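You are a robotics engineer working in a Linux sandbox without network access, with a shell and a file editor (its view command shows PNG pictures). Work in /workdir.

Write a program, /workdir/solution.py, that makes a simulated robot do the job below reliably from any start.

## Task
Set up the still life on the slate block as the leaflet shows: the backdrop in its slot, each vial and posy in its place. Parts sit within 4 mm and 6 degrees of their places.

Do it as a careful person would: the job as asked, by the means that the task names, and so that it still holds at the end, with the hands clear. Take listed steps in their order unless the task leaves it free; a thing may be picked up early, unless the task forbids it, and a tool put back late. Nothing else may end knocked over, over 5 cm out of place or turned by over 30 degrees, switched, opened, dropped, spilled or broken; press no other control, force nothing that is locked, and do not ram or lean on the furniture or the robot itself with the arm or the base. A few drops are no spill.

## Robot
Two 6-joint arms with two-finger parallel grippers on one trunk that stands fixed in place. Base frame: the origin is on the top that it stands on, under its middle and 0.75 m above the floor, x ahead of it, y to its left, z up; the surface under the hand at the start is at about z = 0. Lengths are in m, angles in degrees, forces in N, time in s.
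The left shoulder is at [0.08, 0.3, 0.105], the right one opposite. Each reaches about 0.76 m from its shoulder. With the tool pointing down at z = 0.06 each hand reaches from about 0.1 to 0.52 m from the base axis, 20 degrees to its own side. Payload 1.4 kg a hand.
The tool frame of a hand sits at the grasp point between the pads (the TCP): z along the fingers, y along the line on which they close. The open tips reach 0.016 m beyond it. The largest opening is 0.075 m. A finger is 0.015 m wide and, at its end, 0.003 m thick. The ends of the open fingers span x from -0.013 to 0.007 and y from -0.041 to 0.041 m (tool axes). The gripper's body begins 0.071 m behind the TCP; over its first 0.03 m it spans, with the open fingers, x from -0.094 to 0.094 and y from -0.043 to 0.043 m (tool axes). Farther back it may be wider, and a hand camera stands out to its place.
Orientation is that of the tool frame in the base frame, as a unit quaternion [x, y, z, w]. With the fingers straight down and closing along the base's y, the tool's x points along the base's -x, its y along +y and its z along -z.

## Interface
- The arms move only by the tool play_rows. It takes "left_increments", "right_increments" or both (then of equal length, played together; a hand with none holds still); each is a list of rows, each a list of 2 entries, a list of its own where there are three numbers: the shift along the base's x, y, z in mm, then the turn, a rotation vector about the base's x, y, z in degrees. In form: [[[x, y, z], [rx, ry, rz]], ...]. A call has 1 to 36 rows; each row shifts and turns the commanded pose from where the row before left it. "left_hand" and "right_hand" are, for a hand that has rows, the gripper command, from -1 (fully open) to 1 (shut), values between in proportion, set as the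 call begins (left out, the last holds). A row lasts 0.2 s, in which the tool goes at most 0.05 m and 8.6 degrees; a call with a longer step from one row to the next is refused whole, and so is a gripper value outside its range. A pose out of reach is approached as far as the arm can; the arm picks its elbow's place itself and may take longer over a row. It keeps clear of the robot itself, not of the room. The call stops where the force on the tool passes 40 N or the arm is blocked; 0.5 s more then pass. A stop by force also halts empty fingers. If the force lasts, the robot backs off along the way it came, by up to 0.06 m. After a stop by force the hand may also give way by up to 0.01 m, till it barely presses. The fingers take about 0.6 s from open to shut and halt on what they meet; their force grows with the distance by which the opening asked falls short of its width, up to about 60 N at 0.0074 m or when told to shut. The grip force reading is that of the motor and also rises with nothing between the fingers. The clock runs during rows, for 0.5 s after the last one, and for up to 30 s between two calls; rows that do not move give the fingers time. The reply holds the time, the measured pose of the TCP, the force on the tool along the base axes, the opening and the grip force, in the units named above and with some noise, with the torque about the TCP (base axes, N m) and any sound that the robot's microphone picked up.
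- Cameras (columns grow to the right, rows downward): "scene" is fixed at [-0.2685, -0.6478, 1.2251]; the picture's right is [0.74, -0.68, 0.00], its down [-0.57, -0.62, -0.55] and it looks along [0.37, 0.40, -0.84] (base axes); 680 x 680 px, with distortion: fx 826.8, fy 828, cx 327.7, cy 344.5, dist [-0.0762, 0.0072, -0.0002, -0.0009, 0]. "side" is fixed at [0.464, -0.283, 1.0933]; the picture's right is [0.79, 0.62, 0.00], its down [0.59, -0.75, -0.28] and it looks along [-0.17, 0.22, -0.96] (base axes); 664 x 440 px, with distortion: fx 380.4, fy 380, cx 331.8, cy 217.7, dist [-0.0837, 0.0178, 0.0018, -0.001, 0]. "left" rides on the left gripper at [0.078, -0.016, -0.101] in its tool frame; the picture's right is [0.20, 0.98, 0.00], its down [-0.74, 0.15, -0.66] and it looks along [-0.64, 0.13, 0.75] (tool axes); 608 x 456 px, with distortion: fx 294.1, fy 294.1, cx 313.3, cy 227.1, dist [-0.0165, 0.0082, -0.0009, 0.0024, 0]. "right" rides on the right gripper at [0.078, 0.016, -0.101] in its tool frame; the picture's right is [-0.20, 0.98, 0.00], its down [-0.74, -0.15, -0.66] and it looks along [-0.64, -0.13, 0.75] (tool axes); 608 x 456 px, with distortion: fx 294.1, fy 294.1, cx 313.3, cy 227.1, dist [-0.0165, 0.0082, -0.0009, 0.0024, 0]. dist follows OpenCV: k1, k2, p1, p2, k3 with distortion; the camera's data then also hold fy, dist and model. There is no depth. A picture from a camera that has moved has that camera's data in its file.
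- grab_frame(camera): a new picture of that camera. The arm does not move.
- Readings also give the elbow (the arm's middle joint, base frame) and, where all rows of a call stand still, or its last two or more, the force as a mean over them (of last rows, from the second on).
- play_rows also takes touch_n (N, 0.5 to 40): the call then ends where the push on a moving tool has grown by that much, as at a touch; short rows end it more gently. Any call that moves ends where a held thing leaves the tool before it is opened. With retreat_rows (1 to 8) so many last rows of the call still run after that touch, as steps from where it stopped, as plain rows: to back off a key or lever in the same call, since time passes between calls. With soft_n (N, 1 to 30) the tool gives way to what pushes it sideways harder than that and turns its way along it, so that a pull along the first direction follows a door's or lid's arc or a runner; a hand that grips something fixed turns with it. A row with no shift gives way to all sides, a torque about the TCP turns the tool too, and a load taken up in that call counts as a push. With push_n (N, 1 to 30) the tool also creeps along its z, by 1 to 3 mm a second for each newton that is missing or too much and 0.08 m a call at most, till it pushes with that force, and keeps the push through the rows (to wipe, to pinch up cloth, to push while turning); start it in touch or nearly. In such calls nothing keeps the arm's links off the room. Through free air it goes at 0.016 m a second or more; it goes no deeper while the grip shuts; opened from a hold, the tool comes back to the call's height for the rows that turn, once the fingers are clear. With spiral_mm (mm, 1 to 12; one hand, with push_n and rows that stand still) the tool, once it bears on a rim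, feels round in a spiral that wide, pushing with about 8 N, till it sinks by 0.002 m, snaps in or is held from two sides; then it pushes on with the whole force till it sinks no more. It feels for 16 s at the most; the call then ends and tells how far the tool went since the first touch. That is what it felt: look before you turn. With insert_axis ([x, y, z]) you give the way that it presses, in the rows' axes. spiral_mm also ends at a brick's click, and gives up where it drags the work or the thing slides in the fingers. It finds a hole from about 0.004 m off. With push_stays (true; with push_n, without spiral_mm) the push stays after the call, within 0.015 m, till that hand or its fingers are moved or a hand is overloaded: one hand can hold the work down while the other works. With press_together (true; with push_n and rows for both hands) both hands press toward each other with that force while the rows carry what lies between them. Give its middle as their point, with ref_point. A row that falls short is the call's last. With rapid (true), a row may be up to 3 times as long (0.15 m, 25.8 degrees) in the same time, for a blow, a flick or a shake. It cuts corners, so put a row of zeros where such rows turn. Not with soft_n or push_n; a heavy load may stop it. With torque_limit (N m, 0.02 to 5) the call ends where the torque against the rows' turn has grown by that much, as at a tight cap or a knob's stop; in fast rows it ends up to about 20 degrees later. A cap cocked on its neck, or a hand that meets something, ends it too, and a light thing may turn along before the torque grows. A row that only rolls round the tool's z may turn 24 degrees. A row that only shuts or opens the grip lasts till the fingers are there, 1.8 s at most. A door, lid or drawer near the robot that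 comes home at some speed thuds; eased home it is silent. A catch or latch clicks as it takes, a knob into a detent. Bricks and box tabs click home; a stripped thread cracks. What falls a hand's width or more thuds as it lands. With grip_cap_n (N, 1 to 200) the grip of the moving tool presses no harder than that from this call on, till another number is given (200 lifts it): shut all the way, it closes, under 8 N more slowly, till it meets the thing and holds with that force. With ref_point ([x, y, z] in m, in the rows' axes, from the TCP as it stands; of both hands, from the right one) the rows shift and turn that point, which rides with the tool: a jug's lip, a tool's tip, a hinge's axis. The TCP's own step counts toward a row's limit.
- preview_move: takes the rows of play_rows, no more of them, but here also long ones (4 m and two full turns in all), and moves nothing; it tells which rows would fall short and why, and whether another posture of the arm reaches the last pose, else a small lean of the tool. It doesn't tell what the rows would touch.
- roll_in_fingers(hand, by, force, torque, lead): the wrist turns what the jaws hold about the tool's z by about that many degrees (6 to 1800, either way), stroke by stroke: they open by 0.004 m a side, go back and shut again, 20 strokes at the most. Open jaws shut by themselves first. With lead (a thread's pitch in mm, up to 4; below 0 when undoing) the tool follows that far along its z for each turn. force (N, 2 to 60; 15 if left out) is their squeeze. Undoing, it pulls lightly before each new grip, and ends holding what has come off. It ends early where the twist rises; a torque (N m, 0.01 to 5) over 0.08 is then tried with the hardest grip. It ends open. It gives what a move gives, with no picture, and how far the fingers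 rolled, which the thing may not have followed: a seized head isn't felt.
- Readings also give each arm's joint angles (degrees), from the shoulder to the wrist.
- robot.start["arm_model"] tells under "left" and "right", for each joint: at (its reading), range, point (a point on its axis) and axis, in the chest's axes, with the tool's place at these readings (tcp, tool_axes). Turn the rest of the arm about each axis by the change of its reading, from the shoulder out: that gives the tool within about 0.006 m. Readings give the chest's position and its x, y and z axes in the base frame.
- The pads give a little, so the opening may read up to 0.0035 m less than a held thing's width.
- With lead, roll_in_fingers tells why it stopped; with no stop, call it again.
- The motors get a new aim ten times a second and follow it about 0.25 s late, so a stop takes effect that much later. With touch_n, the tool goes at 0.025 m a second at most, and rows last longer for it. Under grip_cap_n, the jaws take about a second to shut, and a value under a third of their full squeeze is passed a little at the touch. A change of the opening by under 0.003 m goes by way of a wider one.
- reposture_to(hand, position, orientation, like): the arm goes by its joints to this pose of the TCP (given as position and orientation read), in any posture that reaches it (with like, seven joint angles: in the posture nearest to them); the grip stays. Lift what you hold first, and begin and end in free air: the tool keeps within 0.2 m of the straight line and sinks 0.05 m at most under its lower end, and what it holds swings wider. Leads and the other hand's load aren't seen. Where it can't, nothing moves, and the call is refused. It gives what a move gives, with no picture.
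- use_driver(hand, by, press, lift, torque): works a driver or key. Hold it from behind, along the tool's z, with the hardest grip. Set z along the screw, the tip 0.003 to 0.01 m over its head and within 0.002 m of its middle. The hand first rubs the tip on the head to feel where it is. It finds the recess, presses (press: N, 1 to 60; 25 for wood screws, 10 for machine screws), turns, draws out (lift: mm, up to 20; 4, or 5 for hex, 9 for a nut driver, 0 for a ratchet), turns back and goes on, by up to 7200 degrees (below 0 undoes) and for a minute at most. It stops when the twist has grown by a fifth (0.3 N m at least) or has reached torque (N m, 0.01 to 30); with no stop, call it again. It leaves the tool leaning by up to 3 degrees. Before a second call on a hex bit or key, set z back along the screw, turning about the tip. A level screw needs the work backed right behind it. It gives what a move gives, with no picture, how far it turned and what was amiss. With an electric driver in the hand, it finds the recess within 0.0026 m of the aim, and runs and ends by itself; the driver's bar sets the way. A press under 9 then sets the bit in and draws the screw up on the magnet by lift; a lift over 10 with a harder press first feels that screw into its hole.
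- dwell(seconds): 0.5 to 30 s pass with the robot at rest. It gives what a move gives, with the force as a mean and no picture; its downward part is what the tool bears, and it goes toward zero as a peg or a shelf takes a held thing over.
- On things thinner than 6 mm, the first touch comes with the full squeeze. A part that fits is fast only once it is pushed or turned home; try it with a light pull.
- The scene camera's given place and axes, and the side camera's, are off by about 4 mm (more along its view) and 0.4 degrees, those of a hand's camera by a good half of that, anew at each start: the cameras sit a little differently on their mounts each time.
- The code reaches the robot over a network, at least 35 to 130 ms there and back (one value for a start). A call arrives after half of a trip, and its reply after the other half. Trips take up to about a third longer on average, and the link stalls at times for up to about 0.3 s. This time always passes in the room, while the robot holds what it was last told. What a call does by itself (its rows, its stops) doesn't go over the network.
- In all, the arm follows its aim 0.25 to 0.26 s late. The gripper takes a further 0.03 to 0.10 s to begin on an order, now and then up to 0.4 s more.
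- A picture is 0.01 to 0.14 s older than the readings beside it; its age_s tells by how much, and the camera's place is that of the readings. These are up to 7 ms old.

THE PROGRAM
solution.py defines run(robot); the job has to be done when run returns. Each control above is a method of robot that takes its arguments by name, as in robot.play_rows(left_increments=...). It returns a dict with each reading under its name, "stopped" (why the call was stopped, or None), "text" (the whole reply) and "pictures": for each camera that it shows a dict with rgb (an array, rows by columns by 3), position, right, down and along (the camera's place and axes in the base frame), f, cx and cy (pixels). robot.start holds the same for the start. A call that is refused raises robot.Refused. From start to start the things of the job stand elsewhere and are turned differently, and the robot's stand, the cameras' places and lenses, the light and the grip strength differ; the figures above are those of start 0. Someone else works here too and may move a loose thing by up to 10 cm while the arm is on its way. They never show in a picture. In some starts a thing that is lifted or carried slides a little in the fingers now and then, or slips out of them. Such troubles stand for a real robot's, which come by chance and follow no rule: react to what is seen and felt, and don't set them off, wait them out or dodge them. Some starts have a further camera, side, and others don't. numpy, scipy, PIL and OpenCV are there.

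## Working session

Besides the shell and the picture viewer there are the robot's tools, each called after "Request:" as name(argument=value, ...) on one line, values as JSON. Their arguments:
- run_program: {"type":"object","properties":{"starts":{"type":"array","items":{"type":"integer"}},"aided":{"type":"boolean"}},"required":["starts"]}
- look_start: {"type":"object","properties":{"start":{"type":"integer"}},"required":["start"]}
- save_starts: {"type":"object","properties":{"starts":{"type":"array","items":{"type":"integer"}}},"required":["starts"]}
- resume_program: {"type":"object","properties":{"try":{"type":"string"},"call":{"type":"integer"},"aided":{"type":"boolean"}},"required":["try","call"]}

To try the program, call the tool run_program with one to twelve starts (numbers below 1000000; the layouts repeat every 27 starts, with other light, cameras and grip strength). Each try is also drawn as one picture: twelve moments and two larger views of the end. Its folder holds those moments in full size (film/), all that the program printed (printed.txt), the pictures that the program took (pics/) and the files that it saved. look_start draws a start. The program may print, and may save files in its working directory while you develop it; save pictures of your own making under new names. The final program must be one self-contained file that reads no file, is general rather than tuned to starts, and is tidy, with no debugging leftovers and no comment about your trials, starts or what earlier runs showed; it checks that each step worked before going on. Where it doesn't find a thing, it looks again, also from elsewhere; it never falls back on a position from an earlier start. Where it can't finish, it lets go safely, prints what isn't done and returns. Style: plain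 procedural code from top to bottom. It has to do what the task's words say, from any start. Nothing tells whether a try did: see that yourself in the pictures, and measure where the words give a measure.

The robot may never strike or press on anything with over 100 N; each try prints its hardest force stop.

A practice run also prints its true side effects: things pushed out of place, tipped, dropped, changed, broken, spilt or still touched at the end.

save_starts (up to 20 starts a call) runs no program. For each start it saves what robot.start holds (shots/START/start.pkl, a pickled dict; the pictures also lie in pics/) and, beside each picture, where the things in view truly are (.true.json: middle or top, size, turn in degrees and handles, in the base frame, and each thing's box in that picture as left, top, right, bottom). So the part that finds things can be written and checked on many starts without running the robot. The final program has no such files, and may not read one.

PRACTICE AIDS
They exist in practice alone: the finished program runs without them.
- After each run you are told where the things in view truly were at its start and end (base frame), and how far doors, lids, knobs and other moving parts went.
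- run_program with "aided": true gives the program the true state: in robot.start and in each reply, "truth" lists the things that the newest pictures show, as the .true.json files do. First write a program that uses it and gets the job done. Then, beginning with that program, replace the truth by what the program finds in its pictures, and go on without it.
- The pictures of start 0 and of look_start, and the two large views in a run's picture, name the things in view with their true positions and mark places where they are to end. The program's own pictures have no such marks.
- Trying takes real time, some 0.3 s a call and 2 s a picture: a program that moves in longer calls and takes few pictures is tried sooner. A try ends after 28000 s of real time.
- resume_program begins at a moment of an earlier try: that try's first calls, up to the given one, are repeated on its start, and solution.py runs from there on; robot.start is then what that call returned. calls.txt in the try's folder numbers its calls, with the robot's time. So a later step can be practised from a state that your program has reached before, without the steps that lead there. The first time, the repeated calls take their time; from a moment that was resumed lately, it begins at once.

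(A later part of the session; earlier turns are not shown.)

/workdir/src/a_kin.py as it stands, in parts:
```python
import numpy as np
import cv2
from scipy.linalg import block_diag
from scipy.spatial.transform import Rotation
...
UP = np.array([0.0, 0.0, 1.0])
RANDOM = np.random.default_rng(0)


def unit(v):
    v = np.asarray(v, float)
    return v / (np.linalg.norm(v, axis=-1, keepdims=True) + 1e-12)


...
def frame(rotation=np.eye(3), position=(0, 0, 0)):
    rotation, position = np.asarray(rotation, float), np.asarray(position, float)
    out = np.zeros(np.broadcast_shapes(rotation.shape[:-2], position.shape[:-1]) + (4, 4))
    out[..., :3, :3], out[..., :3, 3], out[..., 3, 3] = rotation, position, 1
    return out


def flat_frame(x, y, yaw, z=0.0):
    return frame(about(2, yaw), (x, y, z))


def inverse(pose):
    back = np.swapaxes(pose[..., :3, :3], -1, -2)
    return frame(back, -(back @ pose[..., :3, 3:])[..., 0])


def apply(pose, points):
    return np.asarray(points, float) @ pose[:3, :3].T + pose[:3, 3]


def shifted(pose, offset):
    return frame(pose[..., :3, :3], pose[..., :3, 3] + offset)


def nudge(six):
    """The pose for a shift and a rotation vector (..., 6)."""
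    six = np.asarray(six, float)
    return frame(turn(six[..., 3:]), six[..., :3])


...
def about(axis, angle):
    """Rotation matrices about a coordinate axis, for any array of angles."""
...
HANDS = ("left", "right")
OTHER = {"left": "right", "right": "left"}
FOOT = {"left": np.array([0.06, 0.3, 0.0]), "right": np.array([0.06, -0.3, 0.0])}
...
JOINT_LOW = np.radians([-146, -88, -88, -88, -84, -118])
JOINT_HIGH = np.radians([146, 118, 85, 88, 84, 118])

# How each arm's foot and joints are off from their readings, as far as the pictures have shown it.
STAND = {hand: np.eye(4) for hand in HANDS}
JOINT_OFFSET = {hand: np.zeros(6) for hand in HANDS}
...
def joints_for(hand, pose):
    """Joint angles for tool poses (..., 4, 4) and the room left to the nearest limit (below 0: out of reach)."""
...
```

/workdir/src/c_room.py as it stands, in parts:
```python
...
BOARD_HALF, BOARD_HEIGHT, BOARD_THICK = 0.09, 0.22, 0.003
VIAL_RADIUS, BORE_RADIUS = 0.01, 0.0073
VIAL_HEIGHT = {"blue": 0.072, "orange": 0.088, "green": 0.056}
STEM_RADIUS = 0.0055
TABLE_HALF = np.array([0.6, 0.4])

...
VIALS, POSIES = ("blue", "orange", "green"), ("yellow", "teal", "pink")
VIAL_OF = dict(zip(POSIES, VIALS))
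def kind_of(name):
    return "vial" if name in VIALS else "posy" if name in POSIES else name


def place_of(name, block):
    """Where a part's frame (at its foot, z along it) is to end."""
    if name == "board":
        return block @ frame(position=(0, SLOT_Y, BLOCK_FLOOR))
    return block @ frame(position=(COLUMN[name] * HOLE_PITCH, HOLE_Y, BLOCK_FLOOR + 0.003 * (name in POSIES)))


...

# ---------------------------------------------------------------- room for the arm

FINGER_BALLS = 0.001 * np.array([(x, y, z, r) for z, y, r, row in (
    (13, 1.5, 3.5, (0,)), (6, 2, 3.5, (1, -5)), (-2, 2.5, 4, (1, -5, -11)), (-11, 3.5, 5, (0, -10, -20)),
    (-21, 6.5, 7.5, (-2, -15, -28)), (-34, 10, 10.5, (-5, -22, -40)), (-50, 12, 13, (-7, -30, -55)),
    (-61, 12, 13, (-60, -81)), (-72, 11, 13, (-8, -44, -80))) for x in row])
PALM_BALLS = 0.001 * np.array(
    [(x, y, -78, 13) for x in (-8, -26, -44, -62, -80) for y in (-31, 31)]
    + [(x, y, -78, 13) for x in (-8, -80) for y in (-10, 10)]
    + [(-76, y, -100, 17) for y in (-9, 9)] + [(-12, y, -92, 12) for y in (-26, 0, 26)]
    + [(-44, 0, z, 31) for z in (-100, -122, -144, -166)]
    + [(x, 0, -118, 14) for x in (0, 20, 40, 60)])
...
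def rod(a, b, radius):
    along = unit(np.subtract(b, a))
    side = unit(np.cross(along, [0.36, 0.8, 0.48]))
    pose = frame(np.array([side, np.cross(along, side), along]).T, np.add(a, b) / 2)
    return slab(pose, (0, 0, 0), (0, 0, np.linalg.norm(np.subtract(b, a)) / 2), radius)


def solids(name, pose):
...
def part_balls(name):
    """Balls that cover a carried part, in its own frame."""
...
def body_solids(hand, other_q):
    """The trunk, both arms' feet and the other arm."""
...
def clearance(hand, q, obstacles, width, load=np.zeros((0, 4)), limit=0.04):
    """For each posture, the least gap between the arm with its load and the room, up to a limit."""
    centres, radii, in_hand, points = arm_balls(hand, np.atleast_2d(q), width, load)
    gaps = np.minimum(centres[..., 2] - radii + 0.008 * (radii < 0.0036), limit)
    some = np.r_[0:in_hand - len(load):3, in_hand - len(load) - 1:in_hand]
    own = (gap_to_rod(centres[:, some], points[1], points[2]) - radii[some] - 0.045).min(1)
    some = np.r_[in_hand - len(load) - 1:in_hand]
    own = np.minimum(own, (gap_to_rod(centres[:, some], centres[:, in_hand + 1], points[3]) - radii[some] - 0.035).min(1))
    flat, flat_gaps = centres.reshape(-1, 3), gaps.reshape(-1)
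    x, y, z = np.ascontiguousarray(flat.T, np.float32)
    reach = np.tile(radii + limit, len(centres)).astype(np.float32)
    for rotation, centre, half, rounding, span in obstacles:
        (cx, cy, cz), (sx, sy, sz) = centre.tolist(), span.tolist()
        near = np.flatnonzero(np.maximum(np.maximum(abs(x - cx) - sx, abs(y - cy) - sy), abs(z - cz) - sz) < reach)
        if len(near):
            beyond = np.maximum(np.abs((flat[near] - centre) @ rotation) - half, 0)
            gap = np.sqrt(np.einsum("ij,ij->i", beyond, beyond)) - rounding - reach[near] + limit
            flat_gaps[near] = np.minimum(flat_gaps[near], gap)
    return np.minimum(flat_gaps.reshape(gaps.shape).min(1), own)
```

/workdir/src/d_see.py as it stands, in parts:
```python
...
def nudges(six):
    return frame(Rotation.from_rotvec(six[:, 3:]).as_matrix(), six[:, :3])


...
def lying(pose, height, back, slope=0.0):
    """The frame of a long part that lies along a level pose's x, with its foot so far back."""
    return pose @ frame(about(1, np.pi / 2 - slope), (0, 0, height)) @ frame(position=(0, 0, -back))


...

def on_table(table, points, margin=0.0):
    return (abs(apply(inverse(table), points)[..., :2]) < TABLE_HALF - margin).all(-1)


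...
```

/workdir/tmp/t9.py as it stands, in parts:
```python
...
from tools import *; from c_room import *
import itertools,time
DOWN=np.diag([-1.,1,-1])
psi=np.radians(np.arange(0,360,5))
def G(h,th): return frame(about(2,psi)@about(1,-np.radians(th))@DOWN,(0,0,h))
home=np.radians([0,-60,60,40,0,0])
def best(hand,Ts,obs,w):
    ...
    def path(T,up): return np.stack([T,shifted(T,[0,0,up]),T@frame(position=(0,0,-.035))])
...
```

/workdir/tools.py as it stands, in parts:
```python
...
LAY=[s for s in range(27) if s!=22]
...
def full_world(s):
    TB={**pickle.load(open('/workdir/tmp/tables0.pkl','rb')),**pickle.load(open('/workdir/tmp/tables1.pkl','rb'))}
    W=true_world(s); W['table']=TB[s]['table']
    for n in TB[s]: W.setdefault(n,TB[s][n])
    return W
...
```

```bash
cd /workdir
cat > src/e_plan.py <<'E'
from c_room import *
# ---------------------------------------------------------------- grips and ways

OPENING = {"board": 0.026, "vial": 0.042, "posy": 0.032}
LETTING_GO = {"board": 0.02, "vial": 0.034, "posy": 0.024}
THICKNESS = {"board": BOARD_THICK, "vial": 2 * VIAL_RADIUS, "posy": 2 * STEM_RADIUS}
ROOMY, TIGHT = 0.014, 0.003
NO_LOAD = np.zeros((0, 4))


def obstacles_for(job, hand, without=()):
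    return body_solids(hand, job["q"][OTHER[hand]]) + [
        solid for name, pose in job["world"].items() if name not in without for solid in solids(name, pose)]


def gap_to_part(name, grips, balls):
    centres = balls[:, :3] @ np.swapaxes(grips[..., :3, :3], -1, -2) + grips[..., None, :3, 3]
    return np.min([(np.linalg.norm(np.maximum(abs(centres - centre) - half, 0), axis=-1) - rounding - balls[:, 3]).min(-1)
                   for _, centre, half, rounding, _ in solids(name, np.eye(4))], 0)


def exits_of(name, grips):
    """For each grip, three shifts in the part's frame that free the open fingers, and which of them are of use."""
    back = -grips[:, :3, 2]
    ways = np.stack([back, UP + 0 * back, unit(back * [1, 1, 0] + [1e-6, 0, 0])], 1)
    lengths = np.arange(0.02, 0.125, 0.01)
    moved = shifted(grips[:, None, None], ways[:, :, None] * lengths[:, None])
    free = gap_to_part(name, moved, FINGER_BALLS) > 0.014
    unhindered = np.minimum(gap_to_part(name, moved, PALM_BALLS),
                            gap_to_part(name, moved, FINGER_BALLS + [0, OPENING[kind_of(name)] / 2, 0, 0])) > 0
    usable = (free & np.logical_and.accumulate(unhindered, -1)).any(-1)
    return ways * lengths[free.argmax(-1)][..., None], usable


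def grips_of(name):
    """The tool's poses in a part's frame that hold it, and how much less each is liked."""
    kind = kind_of(name)
    if kind == "board":
        options = [(x, z, lean, 0, 0.01 * abs(x)) for x in (-0.08, -0.06, -0.03, 0, 0.03, 0.06, 0.08)
                   for z in (0.06, 0.1, 0.14, 0.17, 0.19, 0.21) for lean in range(-110, 111, 10)]
    elif kind == "vial":
        top = VIAL_HEIGHT[name]
        options = [(0, z, lean, 0, 0.03 * z + 0.003 * (abs(lean) < 20)) for z in (top - 0.012, max(0.038, top - 0.034))
                   for lean in (-90, -75, -60, -45, -30, -15, 0, 15, 30, 45, 60)]
    else:
        options = [(0, z, lean, back, 0.03 * (0.104 - z) + 0.3 * back) for z in (0.06, 0.08, 0.104) for back in (0, 0.007)
                   for lean in (-120, -95, -80, -68, -58, -50, -42, 45, 55, 64, 72, 82, 100, 125)]
    x, z, lean, back, dislike = np.array(options).T
    grips = frame(about(1, -np.radians(lean)) @ np.diag([-1.0, 1, -1]), np.c_[x, 0 * x, z])
    grips = grips @ frame(position=np.c_[0.003 * (kind == "vial") + 0 * x, 0 * x, -back])
    camera = [0.083, 0, -0.107, 0.018]
    fingers = FINGER_BALLS + [0, THICKNESS[kind] / 2, 0, 0]
    usable = (gap_to_part(name, grips, np.vstack([PALM_BALLS, camera])) > 0.003) & (gap_to_part(name, grips, fingers) > -0.007)
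    return grips[usable], dislike[usable]


def ways_in(name, grips):
    """The ways by which a held part can enter its place: poses relative to the seated part, the deepest first."""
    if name not in POSIES:
        return [(frame(position=np.outer((0, 0.03), UP))[:, None], 0.0)]
    full = VIAL_HEIGHT[VIAL_OF[name]] - 0.003
    deep = np.clip(grips[:, 2, 3] - 0.026, 0.03, full)
    ways = []
    for depth, lean, dislike in ((deep, 0, 0), (0.034, 0, 0.002), (0.034, -10, 0.004), (0.034, 10, 0.004)):
        depths = np.array([depth + 0 * deep, 0.01 + 0 * deep, -0.01 + 0 * deep])
        leans = np.radians([0.3 * lean, lean, lean])[:, None]
        ways.append((frame(about(1, leans), full * UP) @ frame(position=-depths[..., None] * UP), dislike))
    return ways


def rate(job, hand, name, pose, grips, placing=False, extra=()):
    """For each grip, the most room that the hand has at a part's pose and on its way to and from there."""
    obstacles = obstacles_for(job, hand, [name]) + list(extra)
    width = (LETTING_GO if placing else OPENING)[kind_of(name)]
    spins = pose @ frame(about(2, np.radians(np.arange(0, 360, 180 if name == "board" else 6))))
    spins = spins[abs(spins[:, 2, 1]) < 0.45]
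    exits, usable = exits_of(name, grips)
    best = [{"score": -1.0}] * len(grips)
    for steps, dislike in ways_in(name, grips) if placing else [(np.eye(4)[None, None], 0.0)]:
        parts = np.broadcast_to(spins[None, :, None] @ steps[:, None], (len(steps), len(spins), len(grips), 4, 4))
        if not placing:
            parts = np.concatenate([parts, shifted(parts, 0.028 * UP)])
        q, room = joints_for(hand, parts @ grips)
        wanted = np.array([choice["score"] for choice in best]) < ROOMY - dislike
        spin, grip = np.nonzero((room.min(0) > 0) & wanted)
        if not len(grip):
            continue
        score = room_score(hand, q[:, spin, grip], room[:, spin, grip], obstacles, width)
        spin, grip, score = spin[score > 0], grip[score > 0], score[score > 0]
        if not len(grip):
            continue
        away = parts[0, spin, grip][:, None] @ shifted(grips[grip, None], exits[grip] * np.reshape((0.5, 1), (2, 1, 1, 1)))
        scores = room_score(hand, *joints_for(hand, away), obstacles, width)
        scores = np.where(usable[grip], np.minimum(scores, score[:, None]), -1) - [0, 0.001, 0.001]
        scores -= dislike + 0.01 * abs(spins[spin, 2, 1:2]) + 0.001 * (q[0, spin, grip, 4:5] ** 2)
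        for g in np.unique(grip):
            k = np.flatnonzero(grip == g)[scores[grip == g].max(1).argmax()]
            if scores[k].max() > best[g]["score"]:
                best[g] = {"score": scores[k].max(), "hand": hand, "grip": grips[g], "parts": parts[:, spin[k], g],
                           "away": away[1, k, scores[k].argmax()]}
    return best


def room_score(hand, q, room, obstacles, width):
    """The least of the gaps and of the joints' room (0.2 m a radian) along the first axis; little gain once roomy."""
    gaps = np.zeros(room.shape)
    if (room > 0).any():
        gaps[room > 0] = clearance(hand, q[room > 0], obstacles, width, limit=0.03)
    least = np.minimum(gaps, 0.2 * room + TIGHT * (room > 0)).min(0)
    return np.minimum(least, 0.016 + 0.2 * least)


def scores_of(choices):
    return np.array([choice["score"] for choice in choices])


def resting_pose(name, x, y, yaw):
    if name in POSIES:
        return lying(flat_frame(x, y, yaw), POSY_RESTING, 0.105, POSY_SLOPE)
    return flat_frame(x, y, yaw)


def free_spots(job, name, count):
    """Poses on the table where a part can be put down to be taken anew, the roomiest first."""
    poses = np.array([resting_pose(name, *spot) for spot in RANDOM.uniform((0.08, -0.6, -np.pi), (0.52, 0.3, np.pi), (8 * count, 3))])
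    centres = part_balls(name)[:, :3] @ np.swapaxes(poses[:, :3, :3], 1, 2) + poses[:, None, :3, 3]
    things = [rod(foot, foot + 0.1 * UP, 0.1) for foot in (FOOT["left"], FOOT["right"], 0 * UP)] + [
        solid for other, pose in job["world"].items() if other != name for solid in solids(other, pose)]
    gaps = np.min([np.linalg.norm(np.maximum(abs((centres - centre) @ rotation) - half, 0), axis=-1).min(1) - rounding
                   for rotation, centre, half, rounding, _ in things], 0)
    gaps[~on_table(job["world"]["table"], centres, 0.07).all(1)] = 0
    order = np.argsort(-np.minimum(gaps, 0.06), kind="stable")
    return poses[order[gaps[order] > 0.03][:count]]


def plan_transfer(job, name):
    """How to take a part, and where to put it down first if that grip cannot bring it to its place."""
    grips, dislike = grips_of(name)
    dislike = np.tile(dislike, 2)
    goal = place_of(name, job["world"]["block"])
    picks = [choice for hand in HANDS for choice in rate(job, hand, name, job["world"][name], grips)]
    taking = scores_of(picks) - dislike * 0.5
    placing = np.concatenate([scores_of(rate(job, hand, name, goal, grips, True)) for hand in HANDS]) - dislike
    direct = np.minimum(taking, placing)
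    score, pick, spot = direct.max(), picks[direct.argmax()], None
    hope = min(taking.max(), placing.max(), ROOMY)
    if score < 0.7 * hope and name == "board":
        score, pick = hope, picks[taking.argmax()]
    elif score < 0.7 * hope:
        useful = (np.maximum(taking, placing) > max(score, 0.4 * hope)).reshape(2, -1)
        for pose in free_spots(job, name, 150):
            between = np.full(useful.shape, -1.0)
            for k, hand in enumerate(HANDS):
                if useful[k].any():
                    between[k, useful[k]] = scores_of(rate(job, hand, name, pose, grips[useful[k]]))
            first, second = np.minimum(taking, between.ravel()), np.minimum(placing, between.ravel())
            if min(first.max(), second.max()) > score + 0.001:
                score, pick, spot = min(first.max(), second.max()), picks[first.argmax()], pose
            if score > 0.85 * hope:
                break
    return score, pick, spot


def next_part(job, names):
    """Which of these parts to set first, so that the tightest of them has the most room."""
    block, room = job["world"]["block"], {}
    for name in names:
        grips = grips_of(name)[0]
        others = [other for other in names if other != name]
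        room[name] = max(scores_of(rate(job, hand, name, job["world"][name], grips)).max() for hand in HANDS)
        for count in range(len(others), -1, -1):
            for earlier in itertools.combinations(others, count):
                extra = [solid for other in earlier for solid in solids(other, place_of(other, block))]
                best = room.get((name, frozenset(others)), -1)
                for hand in HANDS[::-1]:
                    if best < ROOMY:
                        best = max(best, scores_of(rate(job, hand, name, place_of(name, block), grips, True, extra)).max())
                room[name, frozenset(earlier)] = best
    return max(itertools.permutations(names), key=lambda order: sorted(
        np.minimum([room[order[0]]] + [room[name, frozenset(order[:k])] for k, name in enumerate(order)], ROOMY)))[0]


def plan_handover(job, giver, name, grip):
    """A pose in the air where the other hand can take the board, if possible by a grip that suits its place."""
    taker = OTHER[giver]
    grips, dislike = grips_of(name)
    parked = dict(job, q=PARKED)
    placing = scores_of(rate(parked, taker, name, place_of(name, job["world"]["block"]), grips, True)) - dislike
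    own = scores_of(rate(parked, giver, name, place_of(name, job["world"]["block"]), grips, True)) - dislike
    if placing.max() < 0.6 * min(own.max(), ROOMY):
        placing = ROOMY - dislike
    grips, placing = np.concatenate([grips, flat_frame(0, 0, np.pi) @ grips]), np.tile(placing, 2)
    apart = np.linalg.norm(grips[:, :3, 3] - grip[:3, 3], axis=1) > 0.08
    useful = apart & (placing > 0.5 * min(placing[apart].max(), ROOMY))
    grips, placing = grips[useful], placing[useful]
    exits, usable = exits_of(name, grips)
    count, best = 60000, {"score": 0.0}
    which, way = RANDOM.integers(len(grips), size=count), RANDOM.integers(3, size=count)
    yaw, lean, tilt = RANDOM.uniform(-1, 1, (3, count)) * [[np.pi], [0.9], [0.5]]
    poses = frame(about(2, yaw) @ about(0, lean) @ about(1, tilt), RANDOM.uniform((0.15, -0.25, 0.18), (0.5, 0.25, 0.5), (count, 3)))
    poses = poses @ frame(position=-UP * BOARD_HEIGHT / 2)
    giver_exits, giver_usable = exits_of(name, grip[None])
    leave = giver_exits[0, giver_usable[0].argmax()]
    q_giver, room_giver = joints_for(giver, poses @ shifted(grip, np.outer((0, 1), leave))[:, None])
    q_taker, room_taker = joints_for(taker, poses @ np.stack([grips[which], shifted(grips[which], exits[which, way])]))
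    promise = np.minimum(0.1 * np.minimum(room_giver, room_taker).min(0), placing[which]) * usable[which, way]
    promise *= 1 - 0.15 * np.hypot(lean, tilt)
    for k in np.argsort(-promise * RANDOM.uniform(0.6, 1, count))[:400]:
        if promise[k] > best["score"]:
            there = dict(job, q={giver: q_giver[0, k], taker: q_taker[0, k]})
            gap = min(clearance(giver, q_giver[:, k], obstacles_for(there, giver, [name]), OPENING[name]).min(),
                      clearance(taker, q_taker[:, k], obstacles_for(there, taker, [name]), OPENING[name]).min(),
                      clearance(giver, q_giver[0, k], obstacles_for(parked, giver, [name]), 0, load_of(name, grip))[0])
            if min(0.6 * gap, promise[k]) > best["score"]:
                best = {"score": min(0.6 * gap, promise[k]), "hand": taker, "grip": grips[which[k]], "parts": poses[k][None],
                        "away": poses[k] @ shifted(grips[which[k]], exits[which[k], way[k]]), "leave": leave}
    return best


def load_of(name, grip):
    balls = part_balls(name)
    return np.c_[apply(inverse(grip), balls[:, :3]), balls[:, 3]]


def between(a, b, step):
    return np.linspace(a, b, int(np.linalg.norm((b - a) * JOINT_LEVER) / step) + 2)


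def find_way(hand, start, goal, obstacles, width, load):
    """Postures between which the arm moves clear of everything: two random trees, then short cuts."""
    ends = np.array([start, goal])
    at_ends = clearance(hand, ends, obstacles, width, load)

    def reached(a, b):
        line = between(a, b, 0.008)
        needed = (at_ends - 0.002 + 0.12 * np.linalg.norm((line[:, None] - ends) * JOINT_LEVER, axis=2)).min(1)
        bad = np.flatnonzero(clearance(hand, line, obstacles, width, load) < np.minimum(needed, margin))
        return (b, True) if not len(bad) else (line[max(bad[0] - 2, 0)], False)

    trees = [[[start]], [[goal]]]
    for attempt in range(2400):
        margin = 0.028 if attempt < 800 else 0.012
        grown, other = trees[attempt % 2], trees[1 - attempt % 2]
        aim = grown[RANDOM.integers(len(grown))][-1] + RANDOM.normal(size=6) * RANDOM.choice((0.1, 0.3, 0.8)) * (attempt > 0)
        aim = np.clip(aim, JOINT_LOW + 0.06, JOINT_HIGH - 0.06) if attempt else start
        for tree in (grown, other):
            nearest = tree[np.linalg.norm((np.array([way[-1] for way in tree]) - aim) * JOINT_LEVER, axis=1).argmin()]
            aim, met = reached(nearest[-1], aim)
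            tree.append(nearest + [aim])
        if met:
            break
    else:
        return None
    way = trees[0][-1] + trees[1][-1][-2::-1]
    for _ in range(2):
        points = [start] + [q for a, b in zip(way, way[1:]) for q in between(a, b, 0.1)[1:]]
        way, k = [start], 0
        while k < len(points) - 1:
            k = next((j for j in range(len(points) - 1, k + 1, -1) if reached(points[k], points[j])[1]), k + 1)
            way.append(points[k])
    return way
E
python - <<'E'
s=open('/workdir/src/a_kin.py').read()
s=s.replace("import numpy as np\nimport cv2\n","import itertools\n\nimport cv2\nimport numpy as np\n")
s=s.replace("\n# How each arm's foot","JOINT_LEVER = np.array([0.45, 0.45, 0.4, 0.3, 0.25, 0.18])\nPARKED = {hand: np.radians([0, -50, 20, 75, 0, 0]) for hand in HANDS}\n\n# How each arm's foot")
open('/workdir/src/a_kin.py','w').write(s)
d=open('/workdir/src/d_see.py').read(); c=open('/workdir/src/c_room.py').read()
def cut(name):
    global d
    i=d.index('def '+name+'('); j=d.index('\n\n\n',i)+3; t=d[i:j]; d=d[:i]+d[j:]; return t
t=cut('lying')+cut('on_table'); cut('nudges'); d=d.replace('nudges(','nudge(').replace("RANDOM = np.random.default_rng(0)\n\n","")
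c=c.replace("# ---------------------------------------------------------------- room for the arm",t+"# ---------------------------------------------------------------- room for the arm")
c=c.replace("STEM_RADIUS = 0.0055\n","STEM_RADIUS, POSY_RESTING, POSY_SLOPE = 0.0055, 0.014, 0.085\n")
c=c.replace("    flat, flat_gaps =","    own = np.minimum(own, np.einsum(\"ni,ni->n\", points[4] - points[0], unit((points[1] - points[0]) @ STAND[hand][:3, :3] * [1, 1, 0])) - 0.05)\n    flat, flat_gaps =")
open('/workdir/src/d_see.py','w').write(d); open('/workdir/src/c_room.py','w').write(c)
E
cat > tmp/t14.py <<'E'
import sys,time; sys.path[:0]=['/workdir','/workdir/src']
from tools import *; from e_plan import *
def gs(c):
    if 'grip' not in c: return 'NONE'
    g=c['grip']; return '%s(%d,%d,%d)'%(c['hand'][0],g[0,3]*1000,g[2,3]*1000,round(np.degrees(np.arctan2(g[0,2],-g[2,2]))))
for s in LAY[int(sys.argv[1])::2] if len(sys.argv)==2 else map(int,sys.argv[2:]):
    W=full_world(s); job={'world':W,'q':dict(PARKED)}; t=time.time(); line='%2d'%s
    sc,p,_=plan_transfer(job,'board'); line+=' B %d %s'%(sc*1000,gs(p))
    for k in range(3):
        if 'grip' not in p: break
        r=rate(job,p['hand'],'board',place_of('board',W['block']),p['grip'][None],True)[0]
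        if r['score']>0.6*sc: line+=' ->%d'%(r['score']*1000); break
        p=plan_handover(job,p['hand'],'board',p['grip']); line+=' H%d %s'%(p['score']*1000,gs(p))
    W['board']=place_of('board',W['block'])
    for names in(VIALS,POSIES):
        names=list(names); line+=' [%ds]\n     '%(time.time()-t)
        while names:
            n=next_part(job,names) if len(names)>1 else names[0]; names.remove(n); line+=' | '+n
            for k in range(3):
                sc,p,spot=plan_transfer(job,n); line+=' %d %s'%(sc*1000,gs(p))
                if spot is None: break
                W[n]=spot
            W[n]=place_of(n,W['block'])
    print(line,'[%ds]'%(time.time()-t),flush=True)
E
export OMP_NUM_THREADS=1 OPENBLAS_NUM_THREADS=1; timeout 500 python tmp/t14.py x 0 4 14 > tmp/o0.txt 2>&1 & timeout 500 python tmp/t14.py x 7 17 26 > tmp/o1.txt 2>&1; wait; cat tmp/o0.txt tmp/o1.txt
```

```text
 0 B 20 r(-80,100,60) ->20 [0s]
      | green 9 r(-2,45,-30) | blue 18 r(-2,61,-30) | orange 12 r(-1,73,60) [1s]
      | pink 14 r(-6,82,72) | teal 14 r(-6,82,72) | yellow 11 r(0,80,72) [5s]
 4 B 14 l(0,170,30) H12 r(80,140,-70) ->20 [1s]
      | blue 17 r(-1,57,60) | green 11 r(-2,38,-15) 11 r(-2,46,-45) | orange 15 r(-1,73,60) [4s]
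      | pink 11 r(-6,104,82) | teal 11 r(-6,80,82) | yellow 16 r(-6,80,82) [8s]
14 B 14 r(-30,190,80) H13 l(60,60,-60) H20 r(0,190,40) ->21 [1s]
      | blue 19 l(-1,57,60) | orange 19 l(-1,73,60) | green 11 r(-2,46,-45) [2s]
      | yellow 16 r(-6,104,82) | teal 14 r(-6,82,72) | pink 12 r(-5,99,125) 11 l(-6,102,100) [4s]
 7 B 20 r(0,210,40) ->20 [0s]
      | blue 18 r(-2,62,-45) | orange 18 r(-2,56,-45) | green 11 r(-2,46,-45) [2s]
      | yellow 12 r(-6,102,100) 12 r(4,109,-42) | teal 12 r(-5,99,125) 11 l(-6,102,100) | pink 10 r(-5,99,125) 8 l(-6,80,82) [10s]
17 B 14 l(0,190,50) H18 r(80,60,-60) ->20 [0s]
      | blue 18 r(-2,62,-45) | green 11 r(-2,46,-45) | orange 19 r(-2,78,-45) [2s]
      | yellow 16 r(-6,104,82) | teal 12 r(-5,99,125) 11 r(-6,104,82) | pink 12 r(-6,102,100) 12 r(4,109,-42) [5s]
26 B -1000 NONE [0s]
      | blue 18 l(-2,61,-30) | orange 18 l(-2,78,-45) | green 11 l(-2,46,-45) [1s]
      | yellow 13 r(4,109,-42) 12 l(4,109,-42) | teal 12 r(4,109,-42) 11 l(-6,104,82) | pink 13 r(4,109,-42) 12 l(4,109,-42) [6s]
```

```bash
cd /workdir; export OMP_NUM_THREADS=1 OPENBLAS_NUM_THREADS=1; timeout 500 python tmp/t14.py 0 > tmp/o0.txt 2>&1 & timeout 500 python tmp/t14.py 1 > tmp/o1.txt 2>&1; wait; cat tmp/o0.txt tmp/o1.txt
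```

```text
 0 B 20 r(-80,100,60) ->20 [0s]
      | green 9 r(-2,45,-30) | blue 18 r(-2,61,-30) | orange 12 r(-1,73,60) [1s]
      | pink 14 r(-6,82,72) | teal 14 r(-6,82,72) | yellow 11 r(0,80,72) [4s]
 2 B 19 l(-30,210,40) ->21 [0s]
      | blue 18 l(-1,57,60) | orange 18 l(-2,78,-45) | green 11 l(-2,46,-45) [3s]
      | yellow 12 r(-5,99,125) 12 l(5,108,-50) | teal 12 r(-5,99,125) 11 l(-6,102,100) | pink 13 r(-5,99,125) 12 l(4,109,-42) [9s]
 4 B 14 l(0,170,30) H18 r(80,140,-80) ->20 [0s]
      | blue 17 r(-1,57,60) | green 11 r(-3,44,0) 11 r(-2,46,-45) | orange 15 r(-1,73,60) [3s]
      | pink 11 r(-6,104,82) | teal 11 r(-6,80,82) | yellow 16 r(-6,80,82) [6s]
 6 B 14 l(0,170,30) H17 r(80,60,-60) ->19 [0s]
      | blue 18 r(-2,61,-30) | green 10 r(-2,46,-45) | orange 14 r(-1,73,60) [3s]
      | pink 12 r(-5,99,125) 12 r(5,108,-50) | teal 8 r(-5,75,125) 9 r(-6,82,72) | yellow 12 r(-5,99,125) 12 r(5,108,-50) [9s]
 8 B 21 r(0,190,50) ->21 [0s]
      | blue 18 l(-1,57,60) | orange 19 l(-1,73,60) | green 11 r(-2,46,-45) [1s]
      | yellow 16 r(-6,104,82) | teal 14 r(-6,82,72) | pink 13 r(6,82,-68) [3s]
10 B 20 r(-80,140,50) ->20 [0s]
      | blue 19 r(-2,62,-45) | green 11 r(-2,46,-45) | orange 19 r(-1,73,60) [1s]
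      | yellow 17 r(-6,104,82) | teal 17 r(-6,104,82) | pink 17 r(-6,104,82) [3s]
12 B 14 l(0,190,30) H17 r(80,140,-70) ->20 [0s]
      | blue 19 r(-2,62,-45) | green 11 r(-2,46,-45) | orange 19 l(-1,73,60) [3s]
      | yellow 12 r(-5,99,125) 11 r(-6,102,100) | teal 12 r(-5,99,125) 11 l(-6,102,100) | pink 12 r(-5,99,125) 11 l(-6,102,100) [6s]
14 B 14 r(-30,190,80) H12 l(80,60,-60) H19 r(0,190,50) ->20 [0s]
      | blue 19 l(-1,57,60) | orange 19 l(-1,73,60) | green 11 r(-2,46,-45) [2s]
      | yellow 16 r(-6,104,82) | teal 14 r(-6,82,72) | pink 12 r(-5,99,125) 11 l(-6,102,100) [4s]
16 B 14 r(-30,210,70) H20 l(60,210,-50) ->21 [0s]
      | blue 18 l(-1,57,60) | orange 19 l(-2,78,-45) | green 11 l(-2,46,-45) [1s]
      | yellow 13 r(-5,99,125) 12 l(4,109,-42) | teal 12 r(-6,102,100) 11 l(-6,102,100) | pink 12 r(-6,104,82) 11 l(-6,104,82) [7s]
18 B 15 l(-30,190,80) ->21 [0s]
      | blue 19 l(-2,62,-45) | orange 19 r(-1,73,60) | green 10 r(-2,46,-45) [1s]
      | yellow 18 r(5,107,-58) | teal 17 r(-6,104,82) | pink 18 r(5,107,-58) [3s]
20 B 14 l(0,190,30) H18 r(80,100,-60) ->21 [1s]
      | blue 19 r(-2,62,-45) | green 11 r(-2,46,-45) | orange 19 r(-2,78,-45) [3s]
      | yellow 12 r(-5,99,125) 11 r(-6,104,82) | teal 10 r(-5,99,125) 10 r(5,107,-58) | pink 12 r(-6,102,100) 11 r(6,106,-68) [8s]
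23 B 19 l(0,210,70) ->19 [0s]
      | blue 19 r(-2,62,-45) | orange 18 r(-1,73,60) | green 11 r(-2,46,-45) [1s]
      | yellow 17 r(-6,104,82) | teal 14 r(-6,82,72) | pink 12 r(-6,82,72) [3s]
25 B 14 l(0,170,30) H12 r(60,100,-70) ->15 [1s]
      | green 9 r(-2,45,-30) | blue 18 r(-2,61,-30) | orange 15 r(-1,73,60) [3s]
      | pink 12 r(-5,99,125) 11 r(-6,104,82) | teal 11 r(-5,75,125) 11 r(-6,104,82) | yellow 13 r(-6,104,82) [7s]
 1 B 21 l(0,170,40) ->21 [0s]
      | blue 17 l(-1,57,60) | green 10 r(-2,41,45) 10 l(-2,46,-45) | orange 18 l(-2,78,-45) [3s]
      | yellow 12 r(-5,99,125) 11 l(-6,102,100) | teal 12 r(-5,99,125) 11 l(-6,102,100) | pink 11 r(-6,104,82) 12 l(4,109,-42) [24s]
 3 B 20 r(-80,100,60) ->21 [0s]
      | blue 18 r(-1,57,60) | green 11 r(-2,46,-45) | orange 19 r(-2,78,-45) [3s]
      | yellow 12 r(-6,80,82) | teal 10 r(-5,99,125) 10 r(5,108,-50) | pink 10 r(-5,99,125) 8 r(6,82,-68) [8s]
 5 B 21 l(0,190,50) ->21 [0s]
      | blue 19 r(-2,62,-45) | orange 18 r(-1,73,60) | green 9 r(-2,46,-45) [2s]
      | yellow 15 r(-6,104,82) | teal 11 r(0,80,82) | pink 11 r(0,104,82) [4s]
 7 B 20 r(0,210,40) ->20 [0s]
      | blue 18 r(-2,62,-45) | orange 18 r(-2,56,-45) | green 11 r(-2,46,-45) [4s]
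      | yellow 12 r(-6,102,100) 12 r(5,108,-50) | teal 12 r(-5,99,125) 11 l(-6,102,100) | pink 10 r(-5,99,125) 8 l(-6,80,82) [12s]
 9 B 10 r(-30,210,90) ->19 [0s]
      | blue 19 r(-2,62,-45) | green 11 r(-2,46,-45) | orange 19 l(-1,73,60) [2s]
      | yellow 17 r(-6,104,82) | teal 15 r(-6,82,72) | pink 12 r(-5,99,125) 11 l(-6,104,82) [4s]
11 B 14 r(0,210,70) H19 l(80,60,-60) ->21 [0s]
      | blue 19 l(-2,62,-45) | orange 19 r(-1,73,60) | green 11 r(-2,36,30) 11 r(-2,46,-45) [2s]
      | yellow 17 r(6,106,-68) | teal 17 r(-6,104,82) | pink 18 r(5,107,-58) [4s]
13 B 21 l(0,190,40) ->21 [0s]
      | blue 18 l(-1,57,60) | orange 18 l(-2,77,-30) | green 11 l(-2,46,-45) [1s]
      | yellow 12 r(-5,99,125) 11 l(5,108,-50) | teal 12 r(-5,99,125) 11 l(-6,104,82) | pink 13 r(-5,99,125) 12 l(4,109,-42) [6s]
15 B 19 r(-30,170,100) ->19 [0s]
      | blue 18 l(-2,57,45) | orange 19 l(-2,78,-45) | green 11 l(-2,46,-45) [1s]
      | yellow 12 r(-6,102,100) 11 l(6,106,-68) | teal 11 r(-5,99,125) 9 l(5,83,-58) | pink 13 r(-6,82,72) [10s]
17 B 14 l(0,190,50) H17 r(80,140,-60) ->21 [0s]
      | blue 18 r(-2,62,-45) | green 11 r(-2,46,-45) | orange 19 r(-2,78,-45) [2s]
      | yellow 16 r(-6,104,82) | teal 12 r(-5,99,125) 11 r(-6,104,82) | pink 12 r(-6,102,100) 12 r(4,109,-42) [7s]
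19 B 14 r(-30,170,100) H19 l(60,170,-60) ->21 [0s]
      | blue 18 l(-1,57,60) | orange 19 l(-2,78,-45) | green 11 l(-2,46,-45) [3s]
      | yellow 12 r(-5,99,125) 11 l(6,106,-68) | teal 12 r(-5,99,125) 12 l(5,107,-58) | pink 13 r(-5,99,125) 12 l(4,109,-42) [8s]
21 B 14 l(30,190,30) H10 r(80,100,-70) ->19 [1s]
      | blue 19 r(-2,62,-45) | orange 18 r(-2,78,-45) | green 11 r(-2,46,-45) [3s]
      | teal 12 r(-5,99,125) 11 r(5,107,-58) | yellow 12 r(-5,99,125) 11 r(-6,104,82) | pink 9 r(-6,102,100) 7 r(6,82,-68) [6s]
24 B 14 l(0,170,30) H14 r(80,60,-60) ->16 [0s]
      | blue 18 r(-2,61,-30) | orange 11 r(-2,55,-30) | green 10 l(-2,46,-45) [2s]
      | yellow 8 r(-6,104,82) 7 r(5,63,-58) | teal 10 r(-5,55,125) 8 l(-6,80,82) | pink 13 r(-5,99,125) 11 l(5,107,-58) [14s]
26 B -1000 NONE [0s]
      | blue 18 l(-2,61,-30) | orange 18 l(-2,78,-45) | green 11 l(-2,46,-45) [1s]
      | yellow 12 l(-5,99,125) 11 l(5,107,-58) | teal 12 r(6,103,-95) 12 l(5,107,-58) | pink 13 r(4,109,-42) 12 l(4,109,-42) [6s]
```

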